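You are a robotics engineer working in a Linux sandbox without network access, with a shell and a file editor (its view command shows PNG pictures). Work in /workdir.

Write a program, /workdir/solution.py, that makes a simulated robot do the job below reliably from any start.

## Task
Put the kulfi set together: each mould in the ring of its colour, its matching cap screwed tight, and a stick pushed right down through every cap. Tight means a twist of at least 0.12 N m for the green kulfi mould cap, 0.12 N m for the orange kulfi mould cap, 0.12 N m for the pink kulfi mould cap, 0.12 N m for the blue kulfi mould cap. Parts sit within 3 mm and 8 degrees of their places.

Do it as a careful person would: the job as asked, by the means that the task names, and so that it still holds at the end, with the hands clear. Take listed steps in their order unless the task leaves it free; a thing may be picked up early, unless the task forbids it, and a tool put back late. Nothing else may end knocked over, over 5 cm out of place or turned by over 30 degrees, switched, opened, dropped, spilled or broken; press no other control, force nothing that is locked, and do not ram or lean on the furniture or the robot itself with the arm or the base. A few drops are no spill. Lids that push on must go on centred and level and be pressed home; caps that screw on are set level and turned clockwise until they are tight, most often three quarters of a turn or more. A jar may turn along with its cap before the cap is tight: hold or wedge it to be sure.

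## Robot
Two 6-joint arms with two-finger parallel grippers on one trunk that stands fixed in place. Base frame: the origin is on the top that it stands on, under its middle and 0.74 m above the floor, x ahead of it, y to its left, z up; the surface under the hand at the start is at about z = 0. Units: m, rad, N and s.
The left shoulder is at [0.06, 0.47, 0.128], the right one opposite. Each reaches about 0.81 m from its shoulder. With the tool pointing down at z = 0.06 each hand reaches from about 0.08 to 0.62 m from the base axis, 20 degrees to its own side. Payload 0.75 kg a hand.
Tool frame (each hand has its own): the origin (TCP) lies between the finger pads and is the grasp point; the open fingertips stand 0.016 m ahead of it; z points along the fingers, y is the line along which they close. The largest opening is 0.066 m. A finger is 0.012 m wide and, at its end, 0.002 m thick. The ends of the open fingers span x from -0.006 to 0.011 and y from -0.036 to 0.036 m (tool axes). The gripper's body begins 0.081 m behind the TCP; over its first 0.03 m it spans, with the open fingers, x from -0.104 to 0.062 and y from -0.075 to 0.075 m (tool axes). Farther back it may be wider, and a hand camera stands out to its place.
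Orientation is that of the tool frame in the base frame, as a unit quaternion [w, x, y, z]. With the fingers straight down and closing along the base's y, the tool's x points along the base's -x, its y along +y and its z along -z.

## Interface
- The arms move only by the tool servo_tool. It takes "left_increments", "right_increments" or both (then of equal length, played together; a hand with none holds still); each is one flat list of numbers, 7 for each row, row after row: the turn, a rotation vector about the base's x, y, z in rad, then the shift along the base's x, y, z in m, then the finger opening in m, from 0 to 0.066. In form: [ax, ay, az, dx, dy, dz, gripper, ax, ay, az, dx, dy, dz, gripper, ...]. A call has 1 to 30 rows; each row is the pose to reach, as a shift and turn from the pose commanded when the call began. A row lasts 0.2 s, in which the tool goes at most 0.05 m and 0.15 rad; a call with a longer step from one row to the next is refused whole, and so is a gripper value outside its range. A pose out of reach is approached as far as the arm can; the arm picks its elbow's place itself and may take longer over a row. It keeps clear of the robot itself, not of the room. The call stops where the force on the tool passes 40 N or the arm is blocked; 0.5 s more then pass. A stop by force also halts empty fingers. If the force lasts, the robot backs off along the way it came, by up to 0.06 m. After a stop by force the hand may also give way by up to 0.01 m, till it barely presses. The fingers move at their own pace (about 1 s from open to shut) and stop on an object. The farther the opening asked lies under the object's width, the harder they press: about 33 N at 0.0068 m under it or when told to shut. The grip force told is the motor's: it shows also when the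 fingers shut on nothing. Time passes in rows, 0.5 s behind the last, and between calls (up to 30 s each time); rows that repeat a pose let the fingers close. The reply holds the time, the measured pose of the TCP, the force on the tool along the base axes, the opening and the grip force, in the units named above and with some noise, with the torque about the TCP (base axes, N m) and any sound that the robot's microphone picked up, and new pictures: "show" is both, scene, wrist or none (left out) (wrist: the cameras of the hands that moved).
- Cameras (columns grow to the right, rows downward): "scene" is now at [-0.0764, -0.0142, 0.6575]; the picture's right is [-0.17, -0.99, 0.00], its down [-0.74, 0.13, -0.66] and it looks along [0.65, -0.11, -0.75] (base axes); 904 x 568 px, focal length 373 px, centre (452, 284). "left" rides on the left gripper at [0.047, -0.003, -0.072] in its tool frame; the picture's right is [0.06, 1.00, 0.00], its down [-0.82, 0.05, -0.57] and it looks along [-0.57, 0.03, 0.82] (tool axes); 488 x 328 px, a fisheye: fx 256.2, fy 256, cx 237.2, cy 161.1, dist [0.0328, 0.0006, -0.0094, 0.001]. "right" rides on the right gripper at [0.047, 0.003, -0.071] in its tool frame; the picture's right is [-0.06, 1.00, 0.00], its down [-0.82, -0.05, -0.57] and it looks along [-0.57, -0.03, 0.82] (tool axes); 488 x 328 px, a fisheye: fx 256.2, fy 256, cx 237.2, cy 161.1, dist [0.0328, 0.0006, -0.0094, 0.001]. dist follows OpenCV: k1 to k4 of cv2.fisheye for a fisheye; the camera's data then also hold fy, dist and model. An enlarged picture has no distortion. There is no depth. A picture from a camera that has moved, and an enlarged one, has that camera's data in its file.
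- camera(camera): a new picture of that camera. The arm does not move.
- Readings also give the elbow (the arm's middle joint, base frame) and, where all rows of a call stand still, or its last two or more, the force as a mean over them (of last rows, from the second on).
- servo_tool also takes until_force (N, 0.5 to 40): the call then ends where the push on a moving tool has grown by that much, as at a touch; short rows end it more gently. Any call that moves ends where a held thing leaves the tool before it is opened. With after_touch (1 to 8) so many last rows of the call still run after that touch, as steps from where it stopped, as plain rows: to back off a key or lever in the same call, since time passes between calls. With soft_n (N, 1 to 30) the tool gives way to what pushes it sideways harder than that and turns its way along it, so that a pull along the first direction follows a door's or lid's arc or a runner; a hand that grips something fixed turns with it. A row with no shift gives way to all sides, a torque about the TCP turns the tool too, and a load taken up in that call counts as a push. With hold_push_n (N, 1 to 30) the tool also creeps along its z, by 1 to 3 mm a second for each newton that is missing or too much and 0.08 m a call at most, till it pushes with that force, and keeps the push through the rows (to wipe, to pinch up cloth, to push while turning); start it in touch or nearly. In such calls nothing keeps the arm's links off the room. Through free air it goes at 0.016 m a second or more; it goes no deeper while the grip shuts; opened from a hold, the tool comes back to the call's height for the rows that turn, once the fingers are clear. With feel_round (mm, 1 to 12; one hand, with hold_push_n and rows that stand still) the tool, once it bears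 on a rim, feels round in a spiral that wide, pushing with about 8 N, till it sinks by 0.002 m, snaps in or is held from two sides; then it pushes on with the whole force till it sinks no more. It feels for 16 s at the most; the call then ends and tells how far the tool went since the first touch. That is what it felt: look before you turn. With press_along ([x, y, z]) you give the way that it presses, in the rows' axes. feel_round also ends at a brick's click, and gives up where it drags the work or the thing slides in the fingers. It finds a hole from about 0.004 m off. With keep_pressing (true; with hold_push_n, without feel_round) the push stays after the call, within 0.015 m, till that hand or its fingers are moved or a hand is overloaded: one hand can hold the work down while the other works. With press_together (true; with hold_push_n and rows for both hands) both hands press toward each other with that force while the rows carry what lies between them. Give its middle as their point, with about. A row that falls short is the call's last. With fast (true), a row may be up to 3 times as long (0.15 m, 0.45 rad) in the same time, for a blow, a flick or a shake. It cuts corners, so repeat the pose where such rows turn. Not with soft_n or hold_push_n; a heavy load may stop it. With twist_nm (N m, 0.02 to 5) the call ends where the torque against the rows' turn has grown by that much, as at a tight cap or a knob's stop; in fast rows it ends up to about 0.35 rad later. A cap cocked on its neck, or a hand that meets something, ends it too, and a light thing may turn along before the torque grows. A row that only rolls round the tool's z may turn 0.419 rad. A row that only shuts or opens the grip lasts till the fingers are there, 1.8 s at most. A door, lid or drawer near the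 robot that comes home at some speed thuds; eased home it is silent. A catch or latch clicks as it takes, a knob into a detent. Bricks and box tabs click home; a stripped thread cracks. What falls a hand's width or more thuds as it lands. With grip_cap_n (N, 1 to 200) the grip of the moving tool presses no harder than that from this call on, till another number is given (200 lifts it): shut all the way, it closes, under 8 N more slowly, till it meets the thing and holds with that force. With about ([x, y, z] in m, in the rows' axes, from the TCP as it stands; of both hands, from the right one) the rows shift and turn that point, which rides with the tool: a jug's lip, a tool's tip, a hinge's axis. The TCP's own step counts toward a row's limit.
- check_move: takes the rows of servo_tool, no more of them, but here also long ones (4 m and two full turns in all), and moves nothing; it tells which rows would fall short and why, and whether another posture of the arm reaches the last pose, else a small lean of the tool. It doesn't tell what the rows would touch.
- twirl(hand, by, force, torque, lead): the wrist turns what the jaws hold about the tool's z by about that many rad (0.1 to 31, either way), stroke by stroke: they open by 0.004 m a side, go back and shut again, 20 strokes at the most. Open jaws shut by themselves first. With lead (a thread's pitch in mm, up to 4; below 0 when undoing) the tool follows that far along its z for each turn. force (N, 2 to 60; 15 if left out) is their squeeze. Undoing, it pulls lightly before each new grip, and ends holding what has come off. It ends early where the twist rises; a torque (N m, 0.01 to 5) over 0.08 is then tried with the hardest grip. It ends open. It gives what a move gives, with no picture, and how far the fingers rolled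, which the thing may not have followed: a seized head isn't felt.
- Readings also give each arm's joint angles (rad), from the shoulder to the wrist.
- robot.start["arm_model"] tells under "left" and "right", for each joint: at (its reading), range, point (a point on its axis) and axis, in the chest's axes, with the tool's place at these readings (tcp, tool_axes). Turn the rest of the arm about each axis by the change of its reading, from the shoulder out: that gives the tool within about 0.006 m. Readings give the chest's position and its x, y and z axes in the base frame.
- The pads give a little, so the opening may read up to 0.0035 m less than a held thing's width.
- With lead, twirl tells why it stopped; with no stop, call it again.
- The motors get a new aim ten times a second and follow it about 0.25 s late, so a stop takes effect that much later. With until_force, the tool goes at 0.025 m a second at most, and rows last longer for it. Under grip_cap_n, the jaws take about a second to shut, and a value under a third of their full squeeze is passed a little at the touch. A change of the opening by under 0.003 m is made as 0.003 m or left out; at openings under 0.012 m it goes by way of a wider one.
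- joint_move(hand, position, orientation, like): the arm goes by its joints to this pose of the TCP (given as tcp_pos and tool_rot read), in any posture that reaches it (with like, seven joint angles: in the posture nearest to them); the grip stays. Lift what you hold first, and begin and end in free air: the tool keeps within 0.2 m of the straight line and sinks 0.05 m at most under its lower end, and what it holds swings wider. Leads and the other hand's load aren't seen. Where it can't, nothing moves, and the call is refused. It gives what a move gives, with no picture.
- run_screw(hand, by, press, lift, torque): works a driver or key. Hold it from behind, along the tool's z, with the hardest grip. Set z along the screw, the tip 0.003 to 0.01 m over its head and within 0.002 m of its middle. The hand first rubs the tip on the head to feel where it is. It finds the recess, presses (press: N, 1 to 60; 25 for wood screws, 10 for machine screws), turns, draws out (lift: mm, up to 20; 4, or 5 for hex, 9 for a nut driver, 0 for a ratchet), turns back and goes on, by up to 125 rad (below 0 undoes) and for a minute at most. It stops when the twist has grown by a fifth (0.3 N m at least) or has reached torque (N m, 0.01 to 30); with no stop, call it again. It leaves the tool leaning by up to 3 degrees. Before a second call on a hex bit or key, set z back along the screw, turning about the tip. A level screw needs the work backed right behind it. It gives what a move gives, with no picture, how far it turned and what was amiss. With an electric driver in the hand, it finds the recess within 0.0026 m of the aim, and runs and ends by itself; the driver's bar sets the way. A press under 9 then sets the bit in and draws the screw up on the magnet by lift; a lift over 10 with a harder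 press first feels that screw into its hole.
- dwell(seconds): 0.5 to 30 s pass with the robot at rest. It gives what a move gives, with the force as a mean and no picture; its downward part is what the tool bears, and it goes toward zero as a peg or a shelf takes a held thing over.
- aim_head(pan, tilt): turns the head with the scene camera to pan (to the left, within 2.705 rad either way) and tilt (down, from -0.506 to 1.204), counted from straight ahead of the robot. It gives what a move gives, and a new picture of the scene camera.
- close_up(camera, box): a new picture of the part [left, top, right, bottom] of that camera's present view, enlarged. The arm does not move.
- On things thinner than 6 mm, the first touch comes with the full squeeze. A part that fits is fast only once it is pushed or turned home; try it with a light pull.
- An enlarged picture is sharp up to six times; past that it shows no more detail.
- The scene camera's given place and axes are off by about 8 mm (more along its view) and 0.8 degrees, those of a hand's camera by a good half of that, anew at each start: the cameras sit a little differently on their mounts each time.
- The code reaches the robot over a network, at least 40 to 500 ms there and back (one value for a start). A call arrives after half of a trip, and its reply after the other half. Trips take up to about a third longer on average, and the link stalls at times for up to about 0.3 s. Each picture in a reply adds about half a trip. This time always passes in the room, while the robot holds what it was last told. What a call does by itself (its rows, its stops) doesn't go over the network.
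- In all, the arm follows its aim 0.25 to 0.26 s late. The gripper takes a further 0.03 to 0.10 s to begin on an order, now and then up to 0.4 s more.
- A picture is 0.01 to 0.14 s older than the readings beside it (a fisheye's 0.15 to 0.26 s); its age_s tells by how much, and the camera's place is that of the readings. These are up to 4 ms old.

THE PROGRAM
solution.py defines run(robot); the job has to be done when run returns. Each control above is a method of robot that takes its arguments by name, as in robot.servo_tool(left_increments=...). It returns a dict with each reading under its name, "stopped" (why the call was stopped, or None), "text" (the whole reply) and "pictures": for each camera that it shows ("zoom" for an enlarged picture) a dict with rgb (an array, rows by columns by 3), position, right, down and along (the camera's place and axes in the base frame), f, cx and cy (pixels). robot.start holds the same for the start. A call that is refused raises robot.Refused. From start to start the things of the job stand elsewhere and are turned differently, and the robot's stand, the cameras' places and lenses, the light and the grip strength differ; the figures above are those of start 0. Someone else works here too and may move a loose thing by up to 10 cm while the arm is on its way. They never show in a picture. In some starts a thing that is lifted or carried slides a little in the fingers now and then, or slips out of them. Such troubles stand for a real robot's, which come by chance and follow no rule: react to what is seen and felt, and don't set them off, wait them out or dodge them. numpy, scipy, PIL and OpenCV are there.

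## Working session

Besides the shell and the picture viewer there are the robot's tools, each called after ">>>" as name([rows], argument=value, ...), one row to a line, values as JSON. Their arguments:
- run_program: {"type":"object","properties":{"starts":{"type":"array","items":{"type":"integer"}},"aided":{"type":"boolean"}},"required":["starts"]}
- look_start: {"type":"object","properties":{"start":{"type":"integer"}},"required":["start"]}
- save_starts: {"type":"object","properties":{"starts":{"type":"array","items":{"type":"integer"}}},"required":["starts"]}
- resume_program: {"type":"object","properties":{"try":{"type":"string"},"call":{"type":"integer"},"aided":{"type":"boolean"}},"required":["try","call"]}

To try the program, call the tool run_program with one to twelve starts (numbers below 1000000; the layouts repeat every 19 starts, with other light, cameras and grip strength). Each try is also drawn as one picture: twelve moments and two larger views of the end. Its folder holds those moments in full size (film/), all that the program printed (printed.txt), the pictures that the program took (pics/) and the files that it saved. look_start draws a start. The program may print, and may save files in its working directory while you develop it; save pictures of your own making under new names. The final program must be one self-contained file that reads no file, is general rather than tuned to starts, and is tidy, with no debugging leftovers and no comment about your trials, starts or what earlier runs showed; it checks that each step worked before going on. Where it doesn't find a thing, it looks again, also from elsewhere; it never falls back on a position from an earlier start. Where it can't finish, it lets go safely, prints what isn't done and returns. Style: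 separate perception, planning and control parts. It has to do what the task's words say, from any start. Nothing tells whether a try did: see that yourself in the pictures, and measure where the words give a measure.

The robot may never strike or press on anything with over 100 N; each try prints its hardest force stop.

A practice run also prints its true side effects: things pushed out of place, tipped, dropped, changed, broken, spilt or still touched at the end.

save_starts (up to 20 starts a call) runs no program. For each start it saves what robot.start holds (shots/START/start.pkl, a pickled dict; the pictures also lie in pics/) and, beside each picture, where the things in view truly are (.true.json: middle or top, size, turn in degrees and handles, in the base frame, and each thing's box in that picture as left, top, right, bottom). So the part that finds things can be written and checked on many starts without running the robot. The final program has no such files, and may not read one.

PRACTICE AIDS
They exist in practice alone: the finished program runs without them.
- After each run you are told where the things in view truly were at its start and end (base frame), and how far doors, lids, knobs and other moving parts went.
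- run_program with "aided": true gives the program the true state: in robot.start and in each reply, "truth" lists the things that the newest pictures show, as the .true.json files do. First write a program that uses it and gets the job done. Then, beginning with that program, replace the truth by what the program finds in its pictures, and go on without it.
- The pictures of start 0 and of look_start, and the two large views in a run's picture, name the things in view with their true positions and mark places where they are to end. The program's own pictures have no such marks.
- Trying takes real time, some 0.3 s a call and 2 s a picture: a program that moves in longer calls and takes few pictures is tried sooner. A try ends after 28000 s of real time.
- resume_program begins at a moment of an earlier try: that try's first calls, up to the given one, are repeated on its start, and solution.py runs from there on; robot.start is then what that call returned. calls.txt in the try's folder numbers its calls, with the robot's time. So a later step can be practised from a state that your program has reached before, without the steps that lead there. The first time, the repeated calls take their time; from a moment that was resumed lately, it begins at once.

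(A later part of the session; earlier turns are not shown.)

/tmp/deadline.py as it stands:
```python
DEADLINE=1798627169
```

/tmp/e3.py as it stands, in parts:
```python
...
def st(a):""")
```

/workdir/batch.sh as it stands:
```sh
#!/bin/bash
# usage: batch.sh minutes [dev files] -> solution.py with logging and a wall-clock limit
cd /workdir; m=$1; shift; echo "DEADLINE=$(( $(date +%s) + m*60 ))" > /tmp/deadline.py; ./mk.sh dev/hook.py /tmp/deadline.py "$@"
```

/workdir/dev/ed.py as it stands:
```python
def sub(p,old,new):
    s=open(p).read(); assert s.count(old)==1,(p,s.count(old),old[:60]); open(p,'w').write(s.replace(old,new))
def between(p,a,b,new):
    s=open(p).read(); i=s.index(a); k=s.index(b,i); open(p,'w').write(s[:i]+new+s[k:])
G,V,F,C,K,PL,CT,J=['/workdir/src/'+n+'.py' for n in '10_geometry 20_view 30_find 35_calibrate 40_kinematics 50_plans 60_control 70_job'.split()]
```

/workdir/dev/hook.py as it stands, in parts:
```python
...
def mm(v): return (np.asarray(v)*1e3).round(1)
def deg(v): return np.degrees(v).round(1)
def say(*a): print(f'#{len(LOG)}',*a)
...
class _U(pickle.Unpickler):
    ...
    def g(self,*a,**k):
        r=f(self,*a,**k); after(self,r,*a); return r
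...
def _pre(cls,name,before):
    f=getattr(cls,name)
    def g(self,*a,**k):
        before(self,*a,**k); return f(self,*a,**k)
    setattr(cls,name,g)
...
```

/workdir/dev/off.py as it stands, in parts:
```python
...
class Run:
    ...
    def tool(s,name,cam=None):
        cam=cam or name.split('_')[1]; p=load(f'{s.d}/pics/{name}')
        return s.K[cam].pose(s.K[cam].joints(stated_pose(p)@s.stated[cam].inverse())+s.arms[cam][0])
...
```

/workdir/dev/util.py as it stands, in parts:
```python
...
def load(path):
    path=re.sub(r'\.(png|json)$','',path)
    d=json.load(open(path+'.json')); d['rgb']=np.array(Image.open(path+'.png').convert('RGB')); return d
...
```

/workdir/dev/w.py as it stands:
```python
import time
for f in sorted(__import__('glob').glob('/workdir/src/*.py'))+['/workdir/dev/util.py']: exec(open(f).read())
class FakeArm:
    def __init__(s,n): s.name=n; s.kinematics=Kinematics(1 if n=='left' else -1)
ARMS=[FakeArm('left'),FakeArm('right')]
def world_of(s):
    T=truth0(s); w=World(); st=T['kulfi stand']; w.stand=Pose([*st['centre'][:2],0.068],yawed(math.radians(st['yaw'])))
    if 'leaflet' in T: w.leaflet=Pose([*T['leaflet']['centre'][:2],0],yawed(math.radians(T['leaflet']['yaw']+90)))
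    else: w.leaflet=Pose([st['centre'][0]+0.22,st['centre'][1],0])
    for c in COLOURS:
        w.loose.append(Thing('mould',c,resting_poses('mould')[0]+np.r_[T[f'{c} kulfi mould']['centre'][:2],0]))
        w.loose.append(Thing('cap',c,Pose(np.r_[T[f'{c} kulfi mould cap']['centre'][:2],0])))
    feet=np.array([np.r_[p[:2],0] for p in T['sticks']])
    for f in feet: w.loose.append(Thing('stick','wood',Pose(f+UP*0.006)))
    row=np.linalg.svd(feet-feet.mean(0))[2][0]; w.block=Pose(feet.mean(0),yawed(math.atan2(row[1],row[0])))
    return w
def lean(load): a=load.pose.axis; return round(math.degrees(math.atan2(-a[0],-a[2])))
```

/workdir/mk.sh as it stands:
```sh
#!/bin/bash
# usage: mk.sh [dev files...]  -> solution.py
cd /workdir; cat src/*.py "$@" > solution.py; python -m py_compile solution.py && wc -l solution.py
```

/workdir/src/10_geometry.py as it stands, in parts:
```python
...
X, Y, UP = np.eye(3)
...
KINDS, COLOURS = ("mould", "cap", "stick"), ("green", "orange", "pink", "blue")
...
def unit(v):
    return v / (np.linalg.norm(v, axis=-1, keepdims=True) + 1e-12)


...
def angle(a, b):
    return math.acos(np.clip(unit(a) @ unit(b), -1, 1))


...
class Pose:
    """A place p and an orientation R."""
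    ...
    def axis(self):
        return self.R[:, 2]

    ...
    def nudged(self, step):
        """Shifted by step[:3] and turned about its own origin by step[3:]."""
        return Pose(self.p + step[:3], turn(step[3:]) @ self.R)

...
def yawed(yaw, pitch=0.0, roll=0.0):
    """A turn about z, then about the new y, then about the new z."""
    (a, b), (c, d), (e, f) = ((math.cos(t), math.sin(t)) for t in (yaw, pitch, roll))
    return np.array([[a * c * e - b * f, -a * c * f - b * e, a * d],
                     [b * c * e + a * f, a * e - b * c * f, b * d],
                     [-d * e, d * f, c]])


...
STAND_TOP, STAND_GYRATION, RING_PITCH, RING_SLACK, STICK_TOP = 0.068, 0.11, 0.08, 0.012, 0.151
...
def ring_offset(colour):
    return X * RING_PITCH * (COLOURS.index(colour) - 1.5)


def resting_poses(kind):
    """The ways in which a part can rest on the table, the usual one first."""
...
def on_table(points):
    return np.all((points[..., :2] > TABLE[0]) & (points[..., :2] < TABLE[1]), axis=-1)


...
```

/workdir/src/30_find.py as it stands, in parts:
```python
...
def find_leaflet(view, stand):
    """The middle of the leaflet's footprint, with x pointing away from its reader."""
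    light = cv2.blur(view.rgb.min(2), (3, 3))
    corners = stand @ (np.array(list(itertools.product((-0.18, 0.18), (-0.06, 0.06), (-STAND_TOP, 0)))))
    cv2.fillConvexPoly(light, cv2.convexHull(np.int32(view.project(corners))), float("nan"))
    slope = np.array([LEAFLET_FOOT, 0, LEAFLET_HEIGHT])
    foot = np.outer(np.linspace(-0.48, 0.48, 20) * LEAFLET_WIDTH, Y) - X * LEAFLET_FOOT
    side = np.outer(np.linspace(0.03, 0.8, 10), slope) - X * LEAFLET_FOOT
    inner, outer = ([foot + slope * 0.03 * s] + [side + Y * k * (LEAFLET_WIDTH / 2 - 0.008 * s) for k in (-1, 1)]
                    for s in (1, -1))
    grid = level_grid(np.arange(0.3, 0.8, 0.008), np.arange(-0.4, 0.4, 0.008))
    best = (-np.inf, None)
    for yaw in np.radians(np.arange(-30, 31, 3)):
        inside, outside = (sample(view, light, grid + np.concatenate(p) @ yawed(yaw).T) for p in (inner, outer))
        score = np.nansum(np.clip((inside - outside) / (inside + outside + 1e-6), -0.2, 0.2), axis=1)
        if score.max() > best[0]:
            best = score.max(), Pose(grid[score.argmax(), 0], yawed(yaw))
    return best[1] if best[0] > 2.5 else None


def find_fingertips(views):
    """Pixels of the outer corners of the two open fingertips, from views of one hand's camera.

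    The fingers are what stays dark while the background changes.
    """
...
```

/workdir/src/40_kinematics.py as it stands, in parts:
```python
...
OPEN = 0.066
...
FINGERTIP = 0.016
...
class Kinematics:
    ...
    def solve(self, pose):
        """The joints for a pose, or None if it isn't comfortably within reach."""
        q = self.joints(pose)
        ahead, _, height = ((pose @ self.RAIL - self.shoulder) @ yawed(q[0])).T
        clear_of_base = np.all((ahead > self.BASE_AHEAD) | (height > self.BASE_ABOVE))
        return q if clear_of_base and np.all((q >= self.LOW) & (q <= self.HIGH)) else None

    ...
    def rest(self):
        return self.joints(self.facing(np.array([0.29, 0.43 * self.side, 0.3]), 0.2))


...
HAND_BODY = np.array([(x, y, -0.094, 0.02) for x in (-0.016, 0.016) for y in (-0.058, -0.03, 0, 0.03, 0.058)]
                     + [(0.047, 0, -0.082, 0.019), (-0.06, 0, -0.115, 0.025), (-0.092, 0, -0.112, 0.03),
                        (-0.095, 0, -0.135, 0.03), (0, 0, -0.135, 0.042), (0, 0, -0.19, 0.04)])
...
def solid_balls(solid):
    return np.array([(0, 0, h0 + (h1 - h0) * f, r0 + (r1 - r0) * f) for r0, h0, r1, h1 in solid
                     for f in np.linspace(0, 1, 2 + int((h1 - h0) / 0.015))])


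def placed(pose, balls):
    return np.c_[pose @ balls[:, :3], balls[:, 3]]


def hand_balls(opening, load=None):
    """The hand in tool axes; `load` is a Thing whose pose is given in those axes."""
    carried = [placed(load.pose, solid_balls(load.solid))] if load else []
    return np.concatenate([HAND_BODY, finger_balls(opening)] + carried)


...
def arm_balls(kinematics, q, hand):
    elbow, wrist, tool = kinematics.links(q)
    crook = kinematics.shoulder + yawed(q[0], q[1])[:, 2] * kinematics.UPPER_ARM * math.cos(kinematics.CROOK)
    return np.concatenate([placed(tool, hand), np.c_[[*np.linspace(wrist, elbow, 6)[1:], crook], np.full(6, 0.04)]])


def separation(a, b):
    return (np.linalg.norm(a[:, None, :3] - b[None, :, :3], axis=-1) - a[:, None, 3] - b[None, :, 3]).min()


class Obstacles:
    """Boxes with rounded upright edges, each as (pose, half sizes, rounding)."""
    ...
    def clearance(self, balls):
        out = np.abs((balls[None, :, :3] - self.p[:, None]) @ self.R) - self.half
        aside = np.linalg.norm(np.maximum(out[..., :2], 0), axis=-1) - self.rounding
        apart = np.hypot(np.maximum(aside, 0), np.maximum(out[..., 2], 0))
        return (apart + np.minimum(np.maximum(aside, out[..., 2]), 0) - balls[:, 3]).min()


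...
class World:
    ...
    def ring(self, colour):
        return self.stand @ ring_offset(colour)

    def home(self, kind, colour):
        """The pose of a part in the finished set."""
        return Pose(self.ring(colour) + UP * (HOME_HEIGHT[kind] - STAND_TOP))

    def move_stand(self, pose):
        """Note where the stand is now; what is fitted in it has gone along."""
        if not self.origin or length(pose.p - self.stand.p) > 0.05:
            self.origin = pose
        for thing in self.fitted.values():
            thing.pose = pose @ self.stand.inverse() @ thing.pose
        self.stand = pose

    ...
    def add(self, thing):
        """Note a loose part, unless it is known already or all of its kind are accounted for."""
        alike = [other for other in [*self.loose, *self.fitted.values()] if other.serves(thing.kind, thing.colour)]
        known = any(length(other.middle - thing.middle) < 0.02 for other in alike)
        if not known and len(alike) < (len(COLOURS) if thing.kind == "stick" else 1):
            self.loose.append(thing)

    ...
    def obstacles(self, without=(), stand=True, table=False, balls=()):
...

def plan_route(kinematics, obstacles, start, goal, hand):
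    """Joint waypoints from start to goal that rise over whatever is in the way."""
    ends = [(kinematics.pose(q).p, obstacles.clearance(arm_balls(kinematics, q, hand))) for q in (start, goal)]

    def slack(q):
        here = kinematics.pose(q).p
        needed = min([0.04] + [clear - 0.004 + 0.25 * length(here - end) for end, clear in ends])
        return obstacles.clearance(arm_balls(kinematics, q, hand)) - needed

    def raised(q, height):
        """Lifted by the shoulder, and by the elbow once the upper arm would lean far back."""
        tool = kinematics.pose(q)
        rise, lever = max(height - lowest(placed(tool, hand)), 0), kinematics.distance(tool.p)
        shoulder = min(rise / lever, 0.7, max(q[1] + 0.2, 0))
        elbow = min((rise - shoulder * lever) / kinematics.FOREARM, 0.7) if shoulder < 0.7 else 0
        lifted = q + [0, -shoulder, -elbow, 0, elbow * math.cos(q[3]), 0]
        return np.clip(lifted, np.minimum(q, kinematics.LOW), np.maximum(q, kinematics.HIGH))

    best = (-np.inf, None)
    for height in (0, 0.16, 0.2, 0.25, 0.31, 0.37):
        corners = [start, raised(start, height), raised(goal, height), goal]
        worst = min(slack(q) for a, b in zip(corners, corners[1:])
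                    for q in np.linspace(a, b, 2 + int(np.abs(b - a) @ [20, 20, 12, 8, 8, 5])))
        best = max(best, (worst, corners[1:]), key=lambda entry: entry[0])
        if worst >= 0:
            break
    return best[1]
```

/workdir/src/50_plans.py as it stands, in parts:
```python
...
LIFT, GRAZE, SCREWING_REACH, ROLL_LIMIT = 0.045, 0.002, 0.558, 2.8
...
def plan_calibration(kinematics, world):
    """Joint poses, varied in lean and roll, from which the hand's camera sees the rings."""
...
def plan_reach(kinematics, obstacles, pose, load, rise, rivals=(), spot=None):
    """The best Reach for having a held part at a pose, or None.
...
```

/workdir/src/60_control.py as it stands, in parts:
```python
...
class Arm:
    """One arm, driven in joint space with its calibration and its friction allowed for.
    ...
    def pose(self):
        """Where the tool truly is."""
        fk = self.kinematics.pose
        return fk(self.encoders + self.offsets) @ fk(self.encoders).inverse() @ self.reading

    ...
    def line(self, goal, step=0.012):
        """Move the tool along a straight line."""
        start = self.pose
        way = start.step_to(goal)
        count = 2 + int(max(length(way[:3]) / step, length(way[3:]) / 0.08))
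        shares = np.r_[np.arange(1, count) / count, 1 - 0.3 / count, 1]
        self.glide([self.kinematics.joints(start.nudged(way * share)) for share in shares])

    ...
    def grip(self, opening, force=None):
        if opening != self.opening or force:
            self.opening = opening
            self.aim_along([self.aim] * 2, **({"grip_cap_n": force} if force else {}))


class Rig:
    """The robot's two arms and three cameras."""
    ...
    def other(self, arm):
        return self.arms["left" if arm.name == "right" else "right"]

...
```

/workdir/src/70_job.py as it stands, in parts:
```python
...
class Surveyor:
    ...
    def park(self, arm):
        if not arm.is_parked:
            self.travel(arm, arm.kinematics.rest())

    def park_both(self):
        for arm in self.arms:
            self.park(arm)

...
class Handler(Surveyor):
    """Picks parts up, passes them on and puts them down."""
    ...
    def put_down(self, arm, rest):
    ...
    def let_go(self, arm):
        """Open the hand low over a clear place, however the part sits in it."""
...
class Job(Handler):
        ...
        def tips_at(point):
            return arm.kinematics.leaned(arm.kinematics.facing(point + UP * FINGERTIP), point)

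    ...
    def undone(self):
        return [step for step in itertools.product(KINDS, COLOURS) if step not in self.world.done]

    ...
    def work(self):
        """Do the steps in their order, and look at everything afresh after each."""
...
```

```bash
cd /workdir && cat > /tmp/e.py <<'EOF'
exec(open('/workdir/dev/ed.py').read())
between(J,'''        ring = ring - UP * 0.012
        for point in (ring, ring + pull''','''        arm.grip(OPEN)
        self.park(arm)

    def bring''','''        ring = ring - UP * 0.012
        end = ring + pull + unit(pull) * RING_SLACK
        for point in (ring, end):
            arm.line(tips_at(point), 0.006)
        trailing = unit(pull) * np.clip((end - arm.pose @ (UP * FINGERTIP)) @ unit(pull), 0, 0.02)
        for point in (end + trailing, ring + pull, ring + pull + UP * 0.05):
            arm.line(tips_at(point), 0.006)
''')
EOF
python /tmp/e.py
cat > dev/audit.py <<'EOF'
# kinematic dry run of the whole job with perfect perception: reports the least clearance of every motion
exec(open('/workdir/dev/w.py').read())
import inspect as _i
START=pickle.load(open('/workdir/shots/0/start.pkl','rb'))
class Bot:
    start=START
    class Refused(Exception): pass
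Arm.SAG=np.zeros(6); Arm.FRICTION=np.full(6,1e-9); Arm.STIFFNESS=np.full(6,1e9)
Arm.is_holding=property(lambda a:a.opening==0); Arm.fix_aim=lambda a:None
Arm.pose=property(lambda a:a.kinematics.pose(a.encoders))
Rig.call=lambda *a,**k:None; Rig.look=lambda *a:None
confirm=lambda v,t,*a:t.pose; confirm_ring=lambda *a:np.zeros(3); find_opening=lambda v,g,*a:g; find_stick_ends=lambda v,s:s.pose; short_of_top=lambda v,t:t
WORST={}; CUR=[None]
def aim_along(a,aims,pace=1.0,**o):
    j=CUR[0]; w=j.world; names=[f.function for f in _i.stack(0)[1:12]]; names=[n for n in names if n not in('glide','<module>','work','trial','<genexpr>')]
    frames=[f.frame for f in _i.stack(0)[1:12]]; target=[f.f_locals['thing'] for f in frames if f.f_code.co_name=='grasp']
    travel='travel' in names; other=j.rig.other(a); ob=arm_balls(other.kinematics,other.joints,hand_balls(other.gap))
    obs=w.obstacles(target if not travel else (),table=True)
    a.gap=a.opening or a.width; hand=a.balls if travel else HAND_BODY
    for aim in aims:
        for q in np.linspace(a.encoders,aim,2+int(np.abs(aim-a.encoders).max()/0.04)):
            b=arm_balls(a.kinematics,q,hand)
            for what,c in (('room',obs.clearance(b)),('arms',separation(arm_balls(a.kinematics,q,hand_balls(a.gap)),ob))):
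                key=what+' '+'<'.join(dict.fromkeys(names[:5])); WORST[key]=min(WORST.get(key,1),c)
        a.encoders=a.aim=np.array(aim)
    a.reading=a.kinematics.pose(a.encoders)
Arm.aim_along=aim_along
def survey(j):
    j.park_both(); w=j.world
    w.done={k for k,t in w.fitted.items() if k[0]!='cap' or t.tight}
    for (k,c),t in w.fitted.items(): t.pose=w.home(k,c)
Job.survey=survey
_tw=Job.twist_cap
Job.twist_cap=lambda j,*a,**k:(_tw(j,*a,**k),True)[1]
_dr=Job.drag_stand
def drag(j,c,p):
    _dr(j,c,p); st=j.world.stand
    for _ in range(8):
        lever=st.R@ring_offset(c); spin=np.cross(lever,p/8)/(STAND_GYRATION**2+lever@lever); st=st.nudged(np.r_[p/8-np.cross(spin,lever),spin])
    j.world.move_stand(st)
Job.drag_stand=drag
def trial(s,seed):
    WORST.clear(); j=CUR[0]=Job(Bot); j.world=w=world_of(s); w.origin=w.stand; rng=np.random.default_rng([s,seed])
    for t in w.loose: t.pose=t.pose+np.r_[rng.normal(0,0.003,2),0]*(t.kind!='stick')
    for _ in range(seed and 2):
        t=w.loose[rng.integers(8)]
        for _ in range(50):
            d=yawed(rng.uniform(0,7))[:,0]*rng.uniform(0.03,0.1); p=t.pose+d
            if w.obstacles([t]).clearance(placed(p,solid_balls(t.solid)))>0.01 and on_table(p.p): t.pose=p; break
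    for a in j.arms: a.encoders=a.aim=a.kinematics.rest(); a.gap=OPEN
    for a in j.arms:
        for q in plan_calibration(a.kinematics,w): j.travel(a,q)
        j.park(a)
    import io,contextlib; out=io.StringIO(); j.TRIES=1
    with contextlib.redirect_stdout(out): j.work()
    print(s,seed,'undone',j.undone(),out.getvalue().split('\n')[:-1][:3],{k:round(v*1e3) for k,v in WORST.items() if v<0.008},flush=True)
for seed in map(int,sys.argv[2:]):
    for s in range(int(sys.argv[1]),19,2): trial(s,seed)
EOF
nproc; (OMP_NUM_THREADS=1 timeout 560 python dev/audit.py 0 0 > /tmp/au0.txt 2>&1 & OMP_NUM_THREADS=1 timeout 560 python dev/audit.py 1 0 > /tmp/au1.txt 2>&1; wait); cat /tmp/au0.txt /tmp/au1.txt | cut -c1-420
```

```text
2
0 0 undone [] [] {'room travel<move<seat_mould<fit_mould': 2}
2 0 undone [] [] {'room travel<move<seat_mould<fit_mould': 2}
4 0 undone [] [] {'room travel<move<hand_over<pass_on': -11, 'room travel<move<seat_mould<fit_mould': 2}
6 0 undone [] [] {'room travel<move<seat_mould<fit_mould': 2}
8 0 undone [] [] {'room travel<move<seat_mould<fit_mould': 2}
10 0 undone [] [] {'room travel<move<hand_over<pass_on': -22, 'room travel<move<seat_mould<fit_mould': 2}
12 0 undone [] [] {'room travel<move<seat_mould<fit_mould': 0, 'room travel<move<put_down<pass_on': -12}
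14 0 undone [] [] {'room travel<move<seat_mould<fit_mould': 2, 'room travel<move<put_down<pass_on': 1}
16 0 undone [] [] {'room travel<move<hand_over<pass_on': -19, 'room travel<move<seat_mould<fit_mould': 2}
18 0 undone [] [] {'room travel<move<seat_mould<fit_mould': 2}
1 0 undone [] [] {'room travel<move<seat_mould<fit_mould': 2}
3 0 undone [] [] {'room travel<move<hand_over<pass_on': -19, 'room travel<move<seat_mould<fit_mould': 2}
5 0 undone [] [] {'room travel<move<seat_mould<fit_mould': -6}
7 0 undone [] [] {'room travel<move<hand_over<pass_on': -26, 'room travel<move<seat_mould<fit_mould': 2}
9 0 undone [] [] {'room travel<move<hand_over<pass_on': -6, 'room travel<move<seat_mould<fit_mould': 2}
11 0 undone [] [] {'room travel<move<seat_mould<fit_mould': 2}
13 0 undone [] [] {'room travel<move<seat_mould<fit_mould': 2}
15 0 undone [] [] {'room travel<move<hand_over<pass_on': -15, 'room travel<move<seat_mould<fit_mould': 2}
17 0 undone [] [] {'room travel<move<hand_over<pass_on': -22, 'room travel<move<seat_mould<fit_mould': 2}
```

```bash
cd /workdir && python - <<'EOF'
s=open('dev/audit.py').read()
s=s.replace("key=what+' '+'<'.join(dict.fromkeys(names[:5])); WORST[key]=min(WORST.get(key,1),c)","""key=what+' '+'<'.join(dict.fromkeys(names[:5]))
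                if c<WORST.get(key,1):
                    WORST[key]=c
                    if c<0 and what=='room':
                        i=int(np.argmin([obs.clearance(x[None]) for x in b])); sh=[Obstacles([(Pose(p,R),h[0],r[0])]).clearance(b[i][None]) for p,R,h,r in zip(obs.p,obs.R,obs.half,obs.rounding)]; k=int(np.argmin(sh))
                        DETAIL[key]=f"{a.name} {a.load} ball {i}/{len(b)} {b[i].round(3)} obstacle {k} {obs.p[k].round(3)} {obs.half[k,0].round(3)} seg {[x is aim for x in aims].index(True)}/{len(aims)} start {a.kinematics.pose(q0).p.round(3)} {q0.round(2)} goal {aims[-1].round(2)}" """)
s=s.replace("WORST={};","WORST={}; DETAIL={};").replace("    for aim in aims:\n        for q","    q0=a.encoders\n    for aim in aims:\n        for q")
s=s.replace("if v<0.008},flush=True)","if v<0.008 and not (v>0 and 'seat_mould' in k)},*['\\n    '+DETAIL[k] for k,v in WORST.items() if v<0 and k in DETAIL],flush=True)")
s=s.replace("    for s in range(int(sys.argv[1]),19,2): trial(s,seed)","    for s in eval(sys.argv[1]): trial(s,seed)")
open('dev/audit.py','w').write(s)
EOF
(OMP_NUM_THREADS=1 timeout 560 python dev/audit.py 4,10,12,16 0 > /tmp/au0.txt 2>&1 & OMP_NUM_THREADS=1 timeout 560 python dev/audit.py 3,5,7,17 0 > /tmp/au1.txt 2>&1; wait); cat /tmp/au0.txt /tmp/au1.txt | cut -c1-420
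```

```text
4 0 undone [] [] {'room travel<move<hand_over<pass_on': -11} 
    left blue mould ball 13/59 [0.179 0.021 0.169 0.03 ] obstacle 26 [0.184 0.02  0.078] [0.    0.    0.072] seg 1/6 start [ 0.1   -0.122  0.09 ] [-1.5   0.82  0.77 -0.01  1.39  0.07] goal [-0.99  0.34  1.96 -2.57  1.58 -1.46]
10 0 undone [] [] {'room travel<move<hand_over<pass_on': -22} 
    left blue mould ball 52/59 [0.003 0.032 0.5   0.022] obstacle 1 [-0.01  0.    0.35] [0.   0.   0.35] seg 1/6 start [0.12  0.058 0.09 ] [-1.43  0.27  1.68  0.    1.19  0.32] goal [-1.    0.1   2.08 -2.53  1.1  -0.08]
12 0 undone [] [] {'room travel<move<put_down<pass_on': -12} 
    left blue cap ball 5/52 [ 0.032 -0.008  0.31   0.02 ] obstacle 1 [-0.01  0.    0.35] [0.   0.   0.35] seg 1/6 start [0.123 0.208 0.064] [-1.54 -0.19  2.4   0.37  0.86 -1.42] goal [-1.5   1.01  0.51 -0.21  1.41  0.78]
16 0 undone [] [] {'room travel<move<hand_over<pass_on': -19} 
    left blue mould ball 52/59 [ 0.023 -0.02   0.124  0.022] obstacle 1 [-0.01  0.    0.35] [0.   0.   0.35] seg 1/5 start [ 0.14  -0.002  0.09 ] [-1.4   0.47  1.36  0.    1.31 -0.01] goal [-1.    0.1   2.08 -2.54  1.1  -0.17]
3 0 undone [] [] {'room travel<move<hand_over<pass_on': -19} 
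    left blue mould ball 52/59 [ 0.023 -0.02   0.124  0.022] obstacle 1 [-0.01  0.    0.35] [0.   0.   0.35] seg 1/5 start [ 0.14  -0.002  0.09 ] [-1.4   0.47  1.36  0.    1.31 -0.01] goal [-1.    0.1   2.08 -2.54  1.1  -0.17]
5 0 undone [] [] {'room travel<move<seat_mould<fit_mould': -6} 
    right orange mould ball 41/59 [0.174 0.041 0.156 0.012] obstacle 34 [0.173 0.036 0.078] [0.    0.    0.072] seg 1/6 start [ 0.238 -0.02   0.299] [0.96 0.38 2.01 2.55 1.71 1.69] goal [ 1.13  0.72  0.68  0.    1.57 -0.  ]
7 0 undone [] [] {'room travel<move<hand_over<pass_on': -26} 
    left blue mould ball 52/59 [0.003 0.028 0.407 0.022] obstacle 1 [-0.01  0.    0.35] [0.   0.   0.35] seg 1/6 start [0.14  0.038 0.09 ] [-1.39  0.34  1.57  0.    1.23  0.01] goal [-1.    0.1   2.08 -2.54  1.1  -0.17]
17 0 undone [] [] {'room travel<move<hand_over<pass_on': -22} 
    left blue mould ball 52/59 [0.004 0.032 0.492 0.022] obstacle 1 [-0.01  0.    0.35] [0.   0.   0.35] seg 1/6 start [0.14  0.058 0.09 ] [-1.38  0.28  1.66  0.    1.2   0.02] goal [-1.    0.1   2.08 -2.54  1.1  -0.17]
```

```bash
cd /workdir && cat > /tmp/e.py <<'EOF'
exec(open('/workdir/dev/ed.py').read())
s=open(K).read(); i=s.index('    best = (-np.inf, None)\n    for height in (0, 0.16')
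open(K,'w').write(s[:i]+'''    best = (-np.inf, None)
    for leading, height in itertools.product(LEADING_JOINTS, (0, 0.16, 0.2, 0.25, 0.31, 0.37)):
        up, over = raised(start, height), raised(goal, height)
        detour = [np.where(leading, over, up)] if any(leading) else []
        corners = [start, up, *detour, over, goal]
        if all(kinematics.solve(kinematics.pose(q)) is not None for q in detour):
            worst = min(slack(q) for a, b in zip(corners, corners[1:])
                        for q in np.linspace(a, b, 2 + int(np.abs(b - a) @ [20, 20, 12, 8, 8, 5])))
            best = max(best, (worst - 0.005 * len(detour), corners[1:]), key=lambda entry: entry[0])
        if best[0] >= -0.005 * len(detour):
            break
    return best[1]
''')
sub(K,'''def plan_route(kinematics, obstacles, start, goal, hand):
    """Joint waypoints from start to goal that rise over whatever is in the way."""
''','''# All joints move at once or, for a detour, these move before the others.
LEADING_JOINTS = [(0, 0, 0, 0, 0, 0), (1, 1, 1, 0, 0, 0), (0, 0, 0, 1, 1, 1), (1, 0, 0, 0, 0, 0), (0, 1, 1, 1, 1, 1)]


def plan_route(kinematics, obstacles, start, goal, hand):
    """Joint waypoints from start to goal that rise over whatever is in the way, or go round it."""
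''')
s=open('/workdir/dev/audit.py').read()
s=s.replace("def survey(j):","""_pr=plan_route; NR=Counter()
def plan_route(*a):
    t=time.time(); r=_pr(*a); NR[len(r)]+=1; NR['t']=max(NR['t'],round(time.time()-t,1)); return r
def survey(j):""").replace("WORST.clear();","WORST.clear(); NR.clear();").replace("print(s,seed,'undone'","print(s,seed,dict(NR),'undone'").replace("if v<0.008 and","if v<0.015 and")
open('/workdir/dev/audit.py','w').write(s)
EOF
python /tmp/e.py; (OMP_NUM_THREADS=1 timeout 570 python dev/audit.py 'range(0,19,2)' 0 > /tmp/au0.txt 2>&1 & OMP_NUM_THREADS=1 timeout 570 python dev/audit.py 'range(1,19,2)' 0 > /tmp/au1.txt 2>&1; wait); cat /tmp/au0.txt /tmp/au1.txt | cut -c1-420
```

```text
0 0 {3: 64, 't': 1.0, 4: 2} undone [] [] {'room travel<move<thread_stick<fit_stick': 11}
2 0 {3: 68, 't': 1.4, 4: 1} undone [] [] {'room line<retreat<release<put_down<pass_on': 15, 'room travel<move<thread_stick<fit_stick': 12}
4 0 {3: 62, 't': 1.5, 4: 4} undone [] [] {'room travel<move<thread_stick<fit_stick': 12}
6 0 {3: 71, 't': 1.0, 4: 2} undone [] [] {'room travel<move<thread_stick<fit_stick': 11}
8 0 {3: 65, 't': 1.2, 4: 3} undone [] [] {'room travel<move<thread_stick<fit_stick': 12}
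10 0 {3: 62, 't': 1.1, 4: 6} undone [] [] {'room travel<move<thread_stick<fit_stick': 12}
12 0 {3: 55, 't': 1.3, 4: 7} undone [] [] {'room travel<move<grasp<pick_up': 14, 'room travel<move<sight_mouth<centre_cap': 12, 'room grip<grasp<pick_up<fetch<fit_stick': 14, 'room line<grasp<pick_up<fetch<fit_stick': 14, 'room line<pick_up<fetch<fit_stick': 14, 'room travel<move<thread_stick<fit_stick': 11}
14 0 {3: 65, 't': 1.2, 4: 3} undone [] [] {'room travel<move<put_down<pass_on': 1, 'room travel<park<pick_up<fetch': 14, 'room travel<move<thread_stick<fit_stick': 12}
16 0 {3: 65, 't': 1.1, 4: 3} undone [] [] {'room travel<move<thread_stick<fit_stick': 12}
18 0 {3: 60, 't': 1.5, 4: 6} undone [] [] {'room travel<move<thread_stick<fit_stick': 12}
1 0 {3: 66, 't': 0.9, 4: 2} undone [] [] {'room travel<move<put_down<pass_on': 11, 'room travel<move<thread_stick<fit_stick': 10}
3 0 {3: 65, 't': 1.1, 4: 4} undone [] [] {'room travel<move<thread_stick<fit_stick': 12}
5 0 {3: 60, 't': 1.0, 4: 5} undone [] [] {'room travel<move<thread_stick<fit_stick': 12}
7 0 {3: 62, 't': 1.1, 4: 4} undone [] [] {'room travel<move<thread_stick<fit_stick': 12}
9 0 {3: 64, 't': 0.4, 4: 2} undone [] [] {'room grip<release<put_down<pass_on<fetch': 14, 'room line<retreat<release<put_down<pass_on': 14, 'room travel<move<thread_stick<fit_stick': 12}
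11 0 {3: 63, 't': 1.4, 4: 3} undone [] [] {'room travel<move<thread_stick<fit_stick': 12}
13 0 {3: 63, 't': 1.2, 4: 3} undone [] [] {'room travel<move<put_down<pass_on': 12, 'room travel<move<thread_stick<fit_stick': 12}
15 0 {3: 64, 't': 1.3, 4: 4} undone [] [] {'room grip<release<put_down<pass_on<fetch': 15, 'room line<retreat<release<put_down<pass_on': 15, 'room travel<move<thread_stick<fit_stick': 12}
17 0 {3: 63, 't': 1.4, 4: 5} undone [] [] {'room line<grasp<pick_up<fetch<start_cap': 9, 'room grip<grasp<pick_up<fetch<start_cap': 9, 'room line<pick_up<fetch<start_cap<fit_cap': 9, 'room travel<move<thread_stick<fit_stick': 12}
```

```bash
cd /workdir && sed -i "s/if v<0.015 and/if v<0.007 and/; s/if c<0 and what/if c<0.007 and what/; s/if v<0 and k in DETAIL/if v<0.007 and k in DETAIL and not (v>0 and 'seat_mould' in k)/" dev/audit.py; (OMP_NUM_THREADS=1 python dev/audit.py 'range(0,19,2)' 1 2 3 4 5 > /tmp/au0.txt 2>&1 & OMP_NUM_THREADS=1 python dev/audit.py 'range(1,19,2)' 1 2 3 4 5 > /tmp/au1.txt 2>&1; wait); cat /tmp/au0.txt /tmp/au1.txt | grep -v "undone \[\] \[\] {}" | cut -c1-420; cat /tmp/au?.txt | grep -c undone
```

```text
Still running in the background as job /tmp/bash_jobs.1000/430b0376a4d3 (pid 11520).
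```

```bash
cd /workdir; J=/tmp/bash_jobs.1000/430b0376a4d3; for i in $(seq 110); do [ -f $J/rc ] && break; sleep 5; done; cat /tmp/au0.txt /tmp/au1.txt | grep -v "undone \[\] \[\] {}" | cut -c1-420; cat /tmp/au?.txt | grep -c undone
```

```text
14 1 {3: 66, 't': 1.2, 4: 2} undone [] [] {'room travel<move<put_down<pass_on': 1} 
    left blue cap ball 13/52 [ 0.026 -0.055  0.342  0.03 ] obstacle 1 [-0.01  0.    0.35] [0.   0.   0.35] seg 1/6 start [0.24  0.28  0.064] [-0.81 -0.15  2.32 -0.    0.97  0.06] goal [-1.46  0.7   1.05 -0.    1.39  1.33]
14 2 {3: 65, 't': 1.4, 4: 3} undone [] [] {'room travel<move<put_down<pass_on': 1} 
    left blue cap ball 13/52 [ 0.026 -0.055  0.342  0.03 ] obstacle 1 [-0.01  0.    0.35] [0.   0.   0.35] seg 1/6 start [0.194 0.295 0.064] [-0.92 -0.29  2.45 -0.    0.98 -0.05] goal [-1.46  0.7   1.05 -0.    1.39  1.33]
18 2 {3: 58, 't': 1.3, 4: 8} undone [] [] {'room travel<move<put_down<pass_on': 0} 
    right blue mould ball 9/59 [0.022 0.045 0.321 0.02 ] obstacle 1 [-0.01  0.    0.35] [0.   0.   0.35] seg 1/6 start [ 0.44  -0.383  0.09 ] [ 0.23  0.19  1.79 -0.    1.16  0.05] goal [ 1.53  0.68  1.01 -0.    1.46  0.48]
60
```

```bash
cd /workdir && cat > dev/t2.py <<'EOF'

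# dev: lay a mould down, take it again from the side and set it gently on top of the stand or against it; end after the moulds
_pu=Handler.pick_up; DONE=set(); STAGE={}
def _staged_pick(self,kind,colour):
    mode=STAGE.get(colour) if kind=='mould' and colour not in DONE else None
    _pu(self,kind,colour); arm=next((a for a in self.arms if a.load),None); w=self.world
    if not mode or not arm: return
    if abs(arm.load.pose.axis[2])>0.65:
        if (colour,'laid') in DONE: DONE.add(colour); say('STAGE stood up again'); return
        DONE.add((colour,'laid')); g=globals(); keep=g['free_places']
        g['free_places']=lambda w,t:[p for p in keep(w,t) if p[0]>0.13]
        try: say('STAGE lay'); self.let_go(arm)
        finally: g['free_places']=keep
        self.survey(); return
    DONE.add(colour)
    empty=[c for c in COLOURS if ('mould',c) not in w.fitted and c!=colour]
    between=[(w.ring(c)+w.ring(d))/2 for c,d in zip(COLOURS,COLOURS[1:]) if ('mould',c) not in w.fitted and ('mould',d) not in w.fitted]
    own,other=[w.ring(colour)],[w.ring(c) for c in empty]
    for p in {'own':own+other+between,'other':other+between+own,'between':between+other+own}[mode]:
        for way in (0,math.pi,math.pi/2,-math.pi/2):
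            rest=Pose(R=w.stand.R@yawed(way))@resting_poses('mould')[1]+p+UP*0.002
            if plan_reach(arm.kinematics,w.obstacles(),rest,arm.load,LIFT):
                say('STAGE set down on the stand',mode,arm.load,mm(p),deg(way)); self.put_down(arm,rest); self.survey(); return
    say('STAGE no way to set down on the stand')
Handler.pick_up=_staged_pick
_pre(Job,'grasp',lambda j,a,t,tool,*x,**k:k.get('spot') and say('TIGHT',a.name,t,k['spot'],'tool lean',deg(angle(tool.axis,-UP)),'at',mm(t.middle)))
def _end(j,c): raise Abort
Job.fit_cap=_end
MAXBAD=7
_run2=run
def run(robot):
    p=robot.start['pictures']['scene']['position']
    rng=np.random.default_rng(int(abs(p[0]*1e4)+abs(p[1]*1e6))); m=['own','other','between']
    STAGE.update({'green':m[rng.integers(3)],'orange':m[rng.integers(3)],'pink':m[rng.integers(2)]})
    print('STAGE',STAGE)
    _run2(robot)
EOF
sed -i "s/print('\\\\n'\*2+'.'\*2500)/print('\\\\n'*2+(' '*99+'\\\\n')*25)/" dev/hook.py; tail -3 dev/hook.py
J=/tmp/bash_jobs.1000/430b0376a4d3; for i in $(seq 110); do [ -f $J/rc ] && break; sleep 5; done; cat /tmp/au?.txt | grep -c undone
```

```text
    finally:
        save()
        print('\n'*2+(' '*99+'\n')*25)
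90
```

```bash
cd /workdir; J=/tmp/bash_jobs.1000/430b0376a4d3; for i in $(seq 110); do [ -f $J/rc ] && break; sleep 5; done; cat /tmp/au0.txt /tmp/au1.txt | grep -v "undone \[\] \[\] {}" | cut -c1-300 | tail -n +7; cat /tmp/au?.txt | grep -c undone; ./batch.sh 100 dev/t2.py
```

```text
14 4 {3: 66, 't': 0.7, 4: 2} undone [] [] {'room travel<move<put_down<pass_on': 1} 
    left blue cap ball 13/52 [ 0.026 -0.055  0.342  0.03 ] obstacle 1 [-0.01  0.    0.35] [0.   0.   0.35] seg 1/6 start [0.238 0.275 0.064] [-0.83 -0.14  2.31 -0.    0.97  0.04] goal [-1.46  0.7   1.05 -0.    1.39  1.33]
12 5 {3: 59, 't': 0.9, 4: 3} undone [] [] {'room travel<move<put_down<pass_on': -1} 
    left blue cap ball 40/52 [0.242 0.169 0.121 0.026] obstacle 34 [0.25  0.12  0.115] [0. 0. 0.] seg 0/6 start [0.224 0.218 0.064] [-0.85 -0.22  2.46 -0.4   0.57  0.84] goal [-1.47  0.88  0.78 -0.32  1.2   0.87]
14 5 {3: 66, 't': 0.6, 4: 2} undone [] [] {'room travel<move<put_down<pass_on': 1} 
    left blue cap ball 13/52 [ 0.026 -0.055  0.342  0.03 ] obstacle 1 [-0.01  0.    0.35] [0.   0.   0.35] seg 1/6 start [0.243 0.276 0.064] [-0.82 -0.14  2.3  -0.    0.97  0.06] goal [-1.46  0.7   1.05 -0.    1.39  1.33]
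95
2308 solution.py
```

>>> run_program(starts=[147,150,157,159,162,164], aided=true)

```text
start 147: the program ran to its end; ended at 616 s after 346 calls; force stops 0; side effects: none; picture: runs/034_start147/film.png
truly, at the start (base frame, m): kulfi stand middle [0.386, -0.109, 0.034], turned -98.0 degrees; green kulfi mould middle [0.44, -0.34, 0.051], turned -123.0 degrees; kulfi stick middle [0.201, 0.024, 0.079], turned -78.0 degrees; orange kulfi mould middle [0.302, 0.123, 0.051], turned -104.0 degrees; kulfi stick middle [0.208, -0.011, 0.079], turned -78.0 degrees; pink kulfi mould middle [0.312, 0.255, 0.051], turned -94.0 degrees; kulfi stick middle [0.216, -0.046, 0.079], turned -78.0 degrees; blue kulfi mould middle [0.431, -0.444, 0.051], turned -74.0 degrees; kulfi stick middle [0.223, -0.082, 0.079], turned -78.0 degrees; green kulfi mould cap middle [0.214, 0.14, 0.01], turned 64.0 degrees; orange kulfi mould cap middle [0.314, -0.493, 0.01], turned -131.0 degrees; pink kulfi mould cap middle [0.162, -0.239, 0.01], turned 4.0 degrees; blue kulfi mould cap middle [0.236, 0.276, 0.01], turned 30.0 degrees; stick block middle [0.21, -0.027, 0.018], turned -78.0 degrees; leaflet middle [0.61, -0.085, 0.133], turned -90.0 degrees
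truly, at the end (base frame, m): kulfi stand middle [0.371, -0.103, 0.034], turned -96.0 degrees; green kulfi mould middle [0.383, 0.017, 0.061], turned 17.0 degrees; kulfi stick middle [0.201, 0.024, 0.079], turned -78.0 degrees; orange kulfi mould middle [0.374, -0.064, 0.061], turned 144.0 degrees; kulfi stick middle [0.208, -0.011, 0.079], turned -78.0 degrees; pink kulfi mould middle [0.367, -0.142, 0.061], turned -54.0 degrees; kulfi stick middle [0.216, -0.046, 0.079], turned -78.0 degrees; blue kulfi mould middle [0.358, -0.222, 0.061], turned -138.0 degrees; kulfi stick middle [0.223, -0.082, 0.079], turned -78.0 degrees; green kulfi mould cap middle [0.214, 0.14, 0.01], turned 64.0 degrees; orange kulfi mould cap middle [0.314, -0.493, 0.01], turned -131.0 degrees; pink kulfi mould cap middle [0.162, -0.239, 0.01], turned 4.0 degrees; blue kulfi mould cap middle [0.236, 0.276, 0.01], turned 30.0 degrees

start 150: the program ran to its end; ended at 704 s after 386 calls; force stops 0; side effects: none; picture: runs/034_start150/film.png
truly, at the start (base frame, m): kulfi stand middle [0.377, -0.054, 0.034], turned -100.0 degrees; green kulfi mould middle [0.395, -0.29, 0.051], turned -120.0 degrees; kulfi stick middle [0.226, -0.028, 0.079], turned -92.0 degrees; orange kulfi mould middle [0.451, 0.215, 0.051], turned -122.0 degrees; kulfi stick middle [0.225, -0.064, 0.079], turned -92.0 degrees; pink kulfi mould middle [0.419, 0.295, 0.051], turned -103.0 degrees; kulfi stick middle [0.224, -0.1, 0.079], turned -92.0 degrees; blue kulfi mould middle [0.444, -0.381, 0.051], turned -54.0 degrees; kulfi stick middle [0.223, -0.136, 0.079], turned -92.0 degrees; green kulfi mould cap middle [0.245, 0.212, 0.01], turned -104.0 degrees; orange kulfi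 mould cap middle [0.183, -0.374, 0.01], turned -136.0 degrees; pink kulfi mould cap middle [0.232, -0.209, 0.01], turned -46.0 degrees; blue kulfi mould cap middle [0.313, 0.292, 0.01], turned -15.0 degrees; stick block middle [0.223, -0.08, 0.018], turned -92.0 degrees; leaflet middle [0.626, -0.102, 0.133], turned -80.0 degrees
truly, at the end (base frame, m): kulfi stand middle [0.377, -0.054, 0.034], turned -100.0 degrees; green kulfi mould middle [0.398, 0.065, 0.061], turned -107.0 degrees; kulfi stick middle [0.226, -0.028, 0.079], turned -92.0 degrees; orange kulfi mould middle [0.383, -0.016, 0.061], turned 45.0 degrees; kulfi stick middle [0.225, -0.064, 0.079], turned -92.0 degrees; pink kulfi mould middle [0.369, -0.093, 0.061], turned -149.0 degrees; kulfi stick middle [0.224, -0.1, 0.079], turned -92.0 degrees; blue kulfi mould middle [0.357, -0.173, 0.061], turned -135.0 degrees; kulfi stick middle [0.223, -0.136, 0.079], turned -92.0 degrees; green kulfi mould cap middle [0.245, 0.212, 0.01], turned -104.0 degrees; orange kulfi mould cap middle [0.183, -0.374, 0.01], turned -136.0 degrees; pink kulfi mould cap middle [0.232, -0.209, 0.01], turned -46.0 degrees; blue kulfi mould cap middle [0.313, 0.292, 0.01], turned -15.0 degrees

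start 157: the program ran to its end; ended at 528 s after 305 calls; force stops 0; side effects: none; picture: runs/034_start157/film.png
truly, at the start (base frame, m): kulfi stand middle [0.296, 0.008, 0.034], turned -98.0 degrees; green kulfi mould middle [0.337, -0.23, 0.051], turned -69.0 degrees; kulfi stick middle [0.168, 0.107, 0.079], turned -86.0 degrees; orange kulfi mould middle [0.355, 0.271, 0.051], turned -89.0 degrees; kulfi stick middle [0.171, 0.072, 0.079], turned -86.0 degrees; pink kulfi mould middle [0.302, 0.364, 0.051], turned -88.0 degrees; kulfi stick middle [0.173, 0.036, 0.079], turned -86.0 degrees; blue kulfi mould middle [0.396, -0.329, 0.051], turned -85.0 degrees; kulfi stick middle [0.176, 0.0, 0.079], turned -86.0 degrees; green kulfi mould cap middle [0.101, 0.217, 0.01], turned -108.0 degrees; orange kulfi mould cap middle [0.282, -0.386, 0.01], turned -142.0 degrees; pink kulfi mould cap middle [0.172, -0.257, 0.01], turned 9.0 degrees; blue kulfi mould cap middle [0.243, 0.266, 0.01], turned 8.0 degrees; stick block middle [0.17, 0.055, 0.018], turned -86.0 degrees
truly, at the end (base frame, m): kulfi stand middle [0.296, 0.008, 0.034], turned -98.0 degrees; green kulfi mould middle [0.311, 0.127, 0.061], turned -154.0 degrees; kulfi stick middle [0.168, 0.107, 0.079], turned -86.0 degrees; orange kulfi mould middle [0.303, 0.047, 0.061], turned -111.0 degrees; kulfi stick middle [0.171, 0.072, 0.079], turned -86.0 degrees; pink kulfi mould middle [0.292, -0.031, 0.061], turned 65.0 degrees; kulfi stick middle [0.173, 0.036, 0.079], turned -86.0 degrees; blue kulfi mould middle [0.279, -0.11, 0.061], turned 114.0 degrees; kulfi stick middle [0.176, 0.0, 0.079], turned -86.0 degrees; green kulfi mould cap middle [0.101,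 0.217, 0.01], turned -108.0 degrees; orange kulfi mould cap middle [0.282, -0.386, 0.01], turned -142.0 degrees; pink kulfi mould cap middle [0.172, -0.257, 0.01], turned 9.0 degrees; blue kulfi mould cap middle [0.243, 0.266, 0.01], turned 8.0 degrees

start 159: the program ran to its end; ended at 696 s after 410 calls; force stops 0; side effects: none; picture: runs/034_start159/film.png
truly, at the start (base frame, m): kulfi stand middle [0.349, -0.055, 0.034], turned -91.0 degrees; green kulfi mould middle [0.428, -0.276, 0.051], turned -106.0 degrees; kulfi stick middle [0.216, -0.045, 0.079], turned -84.0 degrees; orange kulfi mould middle [0.461, 0.208, 0.051], turned -76.0 degrees; kulfi stick middle [0.22, -0.081, 0.079], turned -84.0 degrees; pink kulfi mould middle [0.428, 0.334, 0.051], turned -90.0 degrees; kulfi stick middle [0.223, -0.117, 0.079], turned -84.0 degrees; blue kulfi mould middle [0.543, -0.329, 0.051], turned -52.0 degrees; kulfi stick middle [0.227, -0.152, 0.079], turned -84.0 degrees; green kulfi mould cap middle [0.373, 0.206, 0.01], turned 4.0 degrees; orange kulfi mould cap middle [0.305, -0.401, 0.01], turned 157.0 degrees; pink kulfi mould cap middle [0.2, -0.266, 0.01], turned 55.0 degrees; blue kulfi mould cap middle [0.251, 0.343, 0.01], turned 7.0 degrees; stick block middle [0.219, -0.097, 0.018], turned -84.0 degrees; leaflet middle [0.599, -0.051, 0.133], turned -88.0 degrees
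truly, at the end (base frame, m): kulfi stand middle [0.349, -0.055, 0.034], turned -91.0 degrees; green kulfi mould middle [0.35, 0.067, 0.061], turned -34.0 degrees; kulfi stick middle [0.216, -0.045, 0.079], turned -84.0 degrees; orange kulfi mould middle [0.348, -0.013, 0.061], turned -140.0 degrees; kulfi stick middle [0.22, -0.081, 0.079], turned -84.0 degrees; pink kulfi mould middle [0.347, -0.094, 0.061], turned -176.0 degrees; kulfi stick middle [0.224, -0.117, 0.079], turned -84.0 degrees; blue kulfi mould middle [0.348, -0.175, 0.061], turned -130.0 degrees; kulfi stick middle [0.227, -0.152, 0.079], turned -84.0 degrees; green kulfi mould cap middle [0.373, 0.206, 0.01], turned 4.0 degrees; orange kulfi mould cap middle [0.305, -0.401, 0.01], turned 157.0 degrees; pink kulfi mould cap middle [0.2, -0.266, 0.01], turned 55.0 degrees; blue kulfi mould cap middle [0.251, 0.343, 0.01], turned 7.0 degrees; stick block middle [0.219, -0.097, 0.018], turned -84.0 degrees

start 162: the program ran to its end; ended at 592 s after 355 calls; force stops 0; side effects: none; picture: runs/034_start162/film.png
truly, at the start (base frame, m): kulfi stand middle [0.295, -0.119, 0.034], turned -89.0 degrees; green kulfi mould middle [0.432, -0.286, 0.051], turned -57.0 degrees; kulfi stick middle [0.19, -0.03, 0.079], turned -92.0 degrees; orange kulfi mould middle [0.403, 0.158, 0.051], turned -115.0 degrees; kulfi stick middle [0.188, -0.066, 0.079], turned -92.0 degrees; pink kulfi mould middle [0.358, 0.272, 0.051], turned -81.0 degrees; kulfi stick middle [0.187, -0.102, 0.079], turned -92.0 degrees; blue kulfi mould middle [0.408, -0.389, 0.051], turned -78.0 degrees; kulfi stick middle [0.186, -0.138, 0.079], turned -92.0 degrees; green kulfi mould cap middle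 [0.169, 0.135, 0.01], turned 94.0 degrees; orange kulfi mould cap middle [0.21, -0.46, 0.01], turned 178.0 degrees; pink kulfi mould cap middle [0.171, -0.304, 0.01], turned -154.0 degrees; blue kulfi mould cap middle [0.14, 0.254, 0.01], turned -16.0 degrees; stick block middle [0.186, -0.082, 0.018], turned -92.0 degrees; leaflet middle [0.6, 0.004, 0.133], turned -92.0 degrees
truly, at the end (base frame, m): kulfi stand middle [0.295, -0.119, 0.034], turned -89.0 degrees; green kulfi mould middle [0.293, 0.0, 0.061], turned -173.0 degrees; kulfi stick middle [0.19, -0.03, 0.079], turned -92.0 degrees; orange kulfi mould middle [0.294, -0.078, 0.061], turned -128.0 degrees; kulfi stick middle [0.188, -0.066, 0.079], turned -92.0 degrees; pink kulfi mould middle [0.296, -0.159, 0.061], turned -132.0 degrees; kulfi stick middle [0.187, -0.102, 0.079], turned -92.0 degrees; blue kulfi mould middle [0.297, -0.239, 0.061], turned -133.0 degrees; kulfi stick middle [0.186, -0.138, 0.079], turned -92.0 degrees; green kulfi mould cap middle [0.169, 0.135, 0.01], turned 94.0 degrees; orange kulfi mould cap middle [0.21, -0.46, 0.01], turned 178.0 degrees; pink kulfi mould cap middle [0.171, -0.304, 0.01], turned -154.0 degrees; blue kulfi mould cap middle [0.14, 0.254, 0.01], turned -16.0 degrees

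start 164: the program ran to its end; ended at 780 s after 385 calls; force stops 0; side effects: none; picture: runs/034_start164/film.png
truly, at the start (base frame, m): kulfi stand middle [0.25, 0.0, 0.034], turned -90.0 degrees; green kulfi mould middle [0.309, -0.265, 0.051], turned -78.0 degrees; kulfi stick middle [0.121, 0.063, 0.079], turned -96.0 degrees; orange kulfi mould middle [0.331, 0.263, 0.051], turned -117.0 degrees; kulfi stick middle [0.117, 0.027, 0.079], turned -96.0 degrees; pink kulfi mould middle [0.276, 0.388, 0.051], turned -85.0 degrees; kulfi stick middle [0.114, -0.008, 0.079], turned -96.0 degrees; blue kulfi mould middle [0.419, -0.282, 0.051], turned -99.0 degrees; kulfi stick middle [0.11, -0.044, 0.079], turned -96.0 degrees; green kulfi mould cap middle [0.031, 0.158, 0.01], turned -46.0 degrees; orange kulfi mould cap middle [0.218, -0.352, 0.01], turned 170.0 degrees; pink kulfi mould cap middle [0.15, -0.227, 0.01], turned -155.0 degrees; blue kulfi mould cap middle [0.128, 0.202, 0.01], turned -69.0 degrees
truly, at the end (base frame, m): kulfi stand middle [0.25, 0.0, 0.034], turned -90.0 degrees; green kulfi mould middle [0.416, 0.03, 0.05], turned -53.0 degrees; kulfi stick middle [0.121, 0.063, 0.079], turned -96.0 degrees; orange kulfi mould middle [0.251, 0.042, 0.061], turned 144.0 degrees; kulfi stick middle [0.117, 0.027, 0.079], turned -96.0 degrees; pink kulfi mould middle [0.25, -0.031, 0.086], turned -157.0 degrees; kulfi stick middle [0.114, -0.008, 0.079], turned -96.0 degrees; blue kulfi mould middle [0.249, -0.118, 0.061], turned -141.0 degrees; kulfi stick middle [0.11, -0.044, 0.079], turned -96.0 degrees; green kulfi mould cap middle [0.031, 0.158, 0.01], turned -46.0 degrees; orange kulfi mould cap middle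 [0.218, -0.352, 0.01], turned 170.0 degrees; pink kulfi mould cap middle [0.15, -0.227, 0.01], turned -155.0 degrees; blue kulfi mould cap middle [0.128, 0.202, 0.01], turned -69.0 degrees
```

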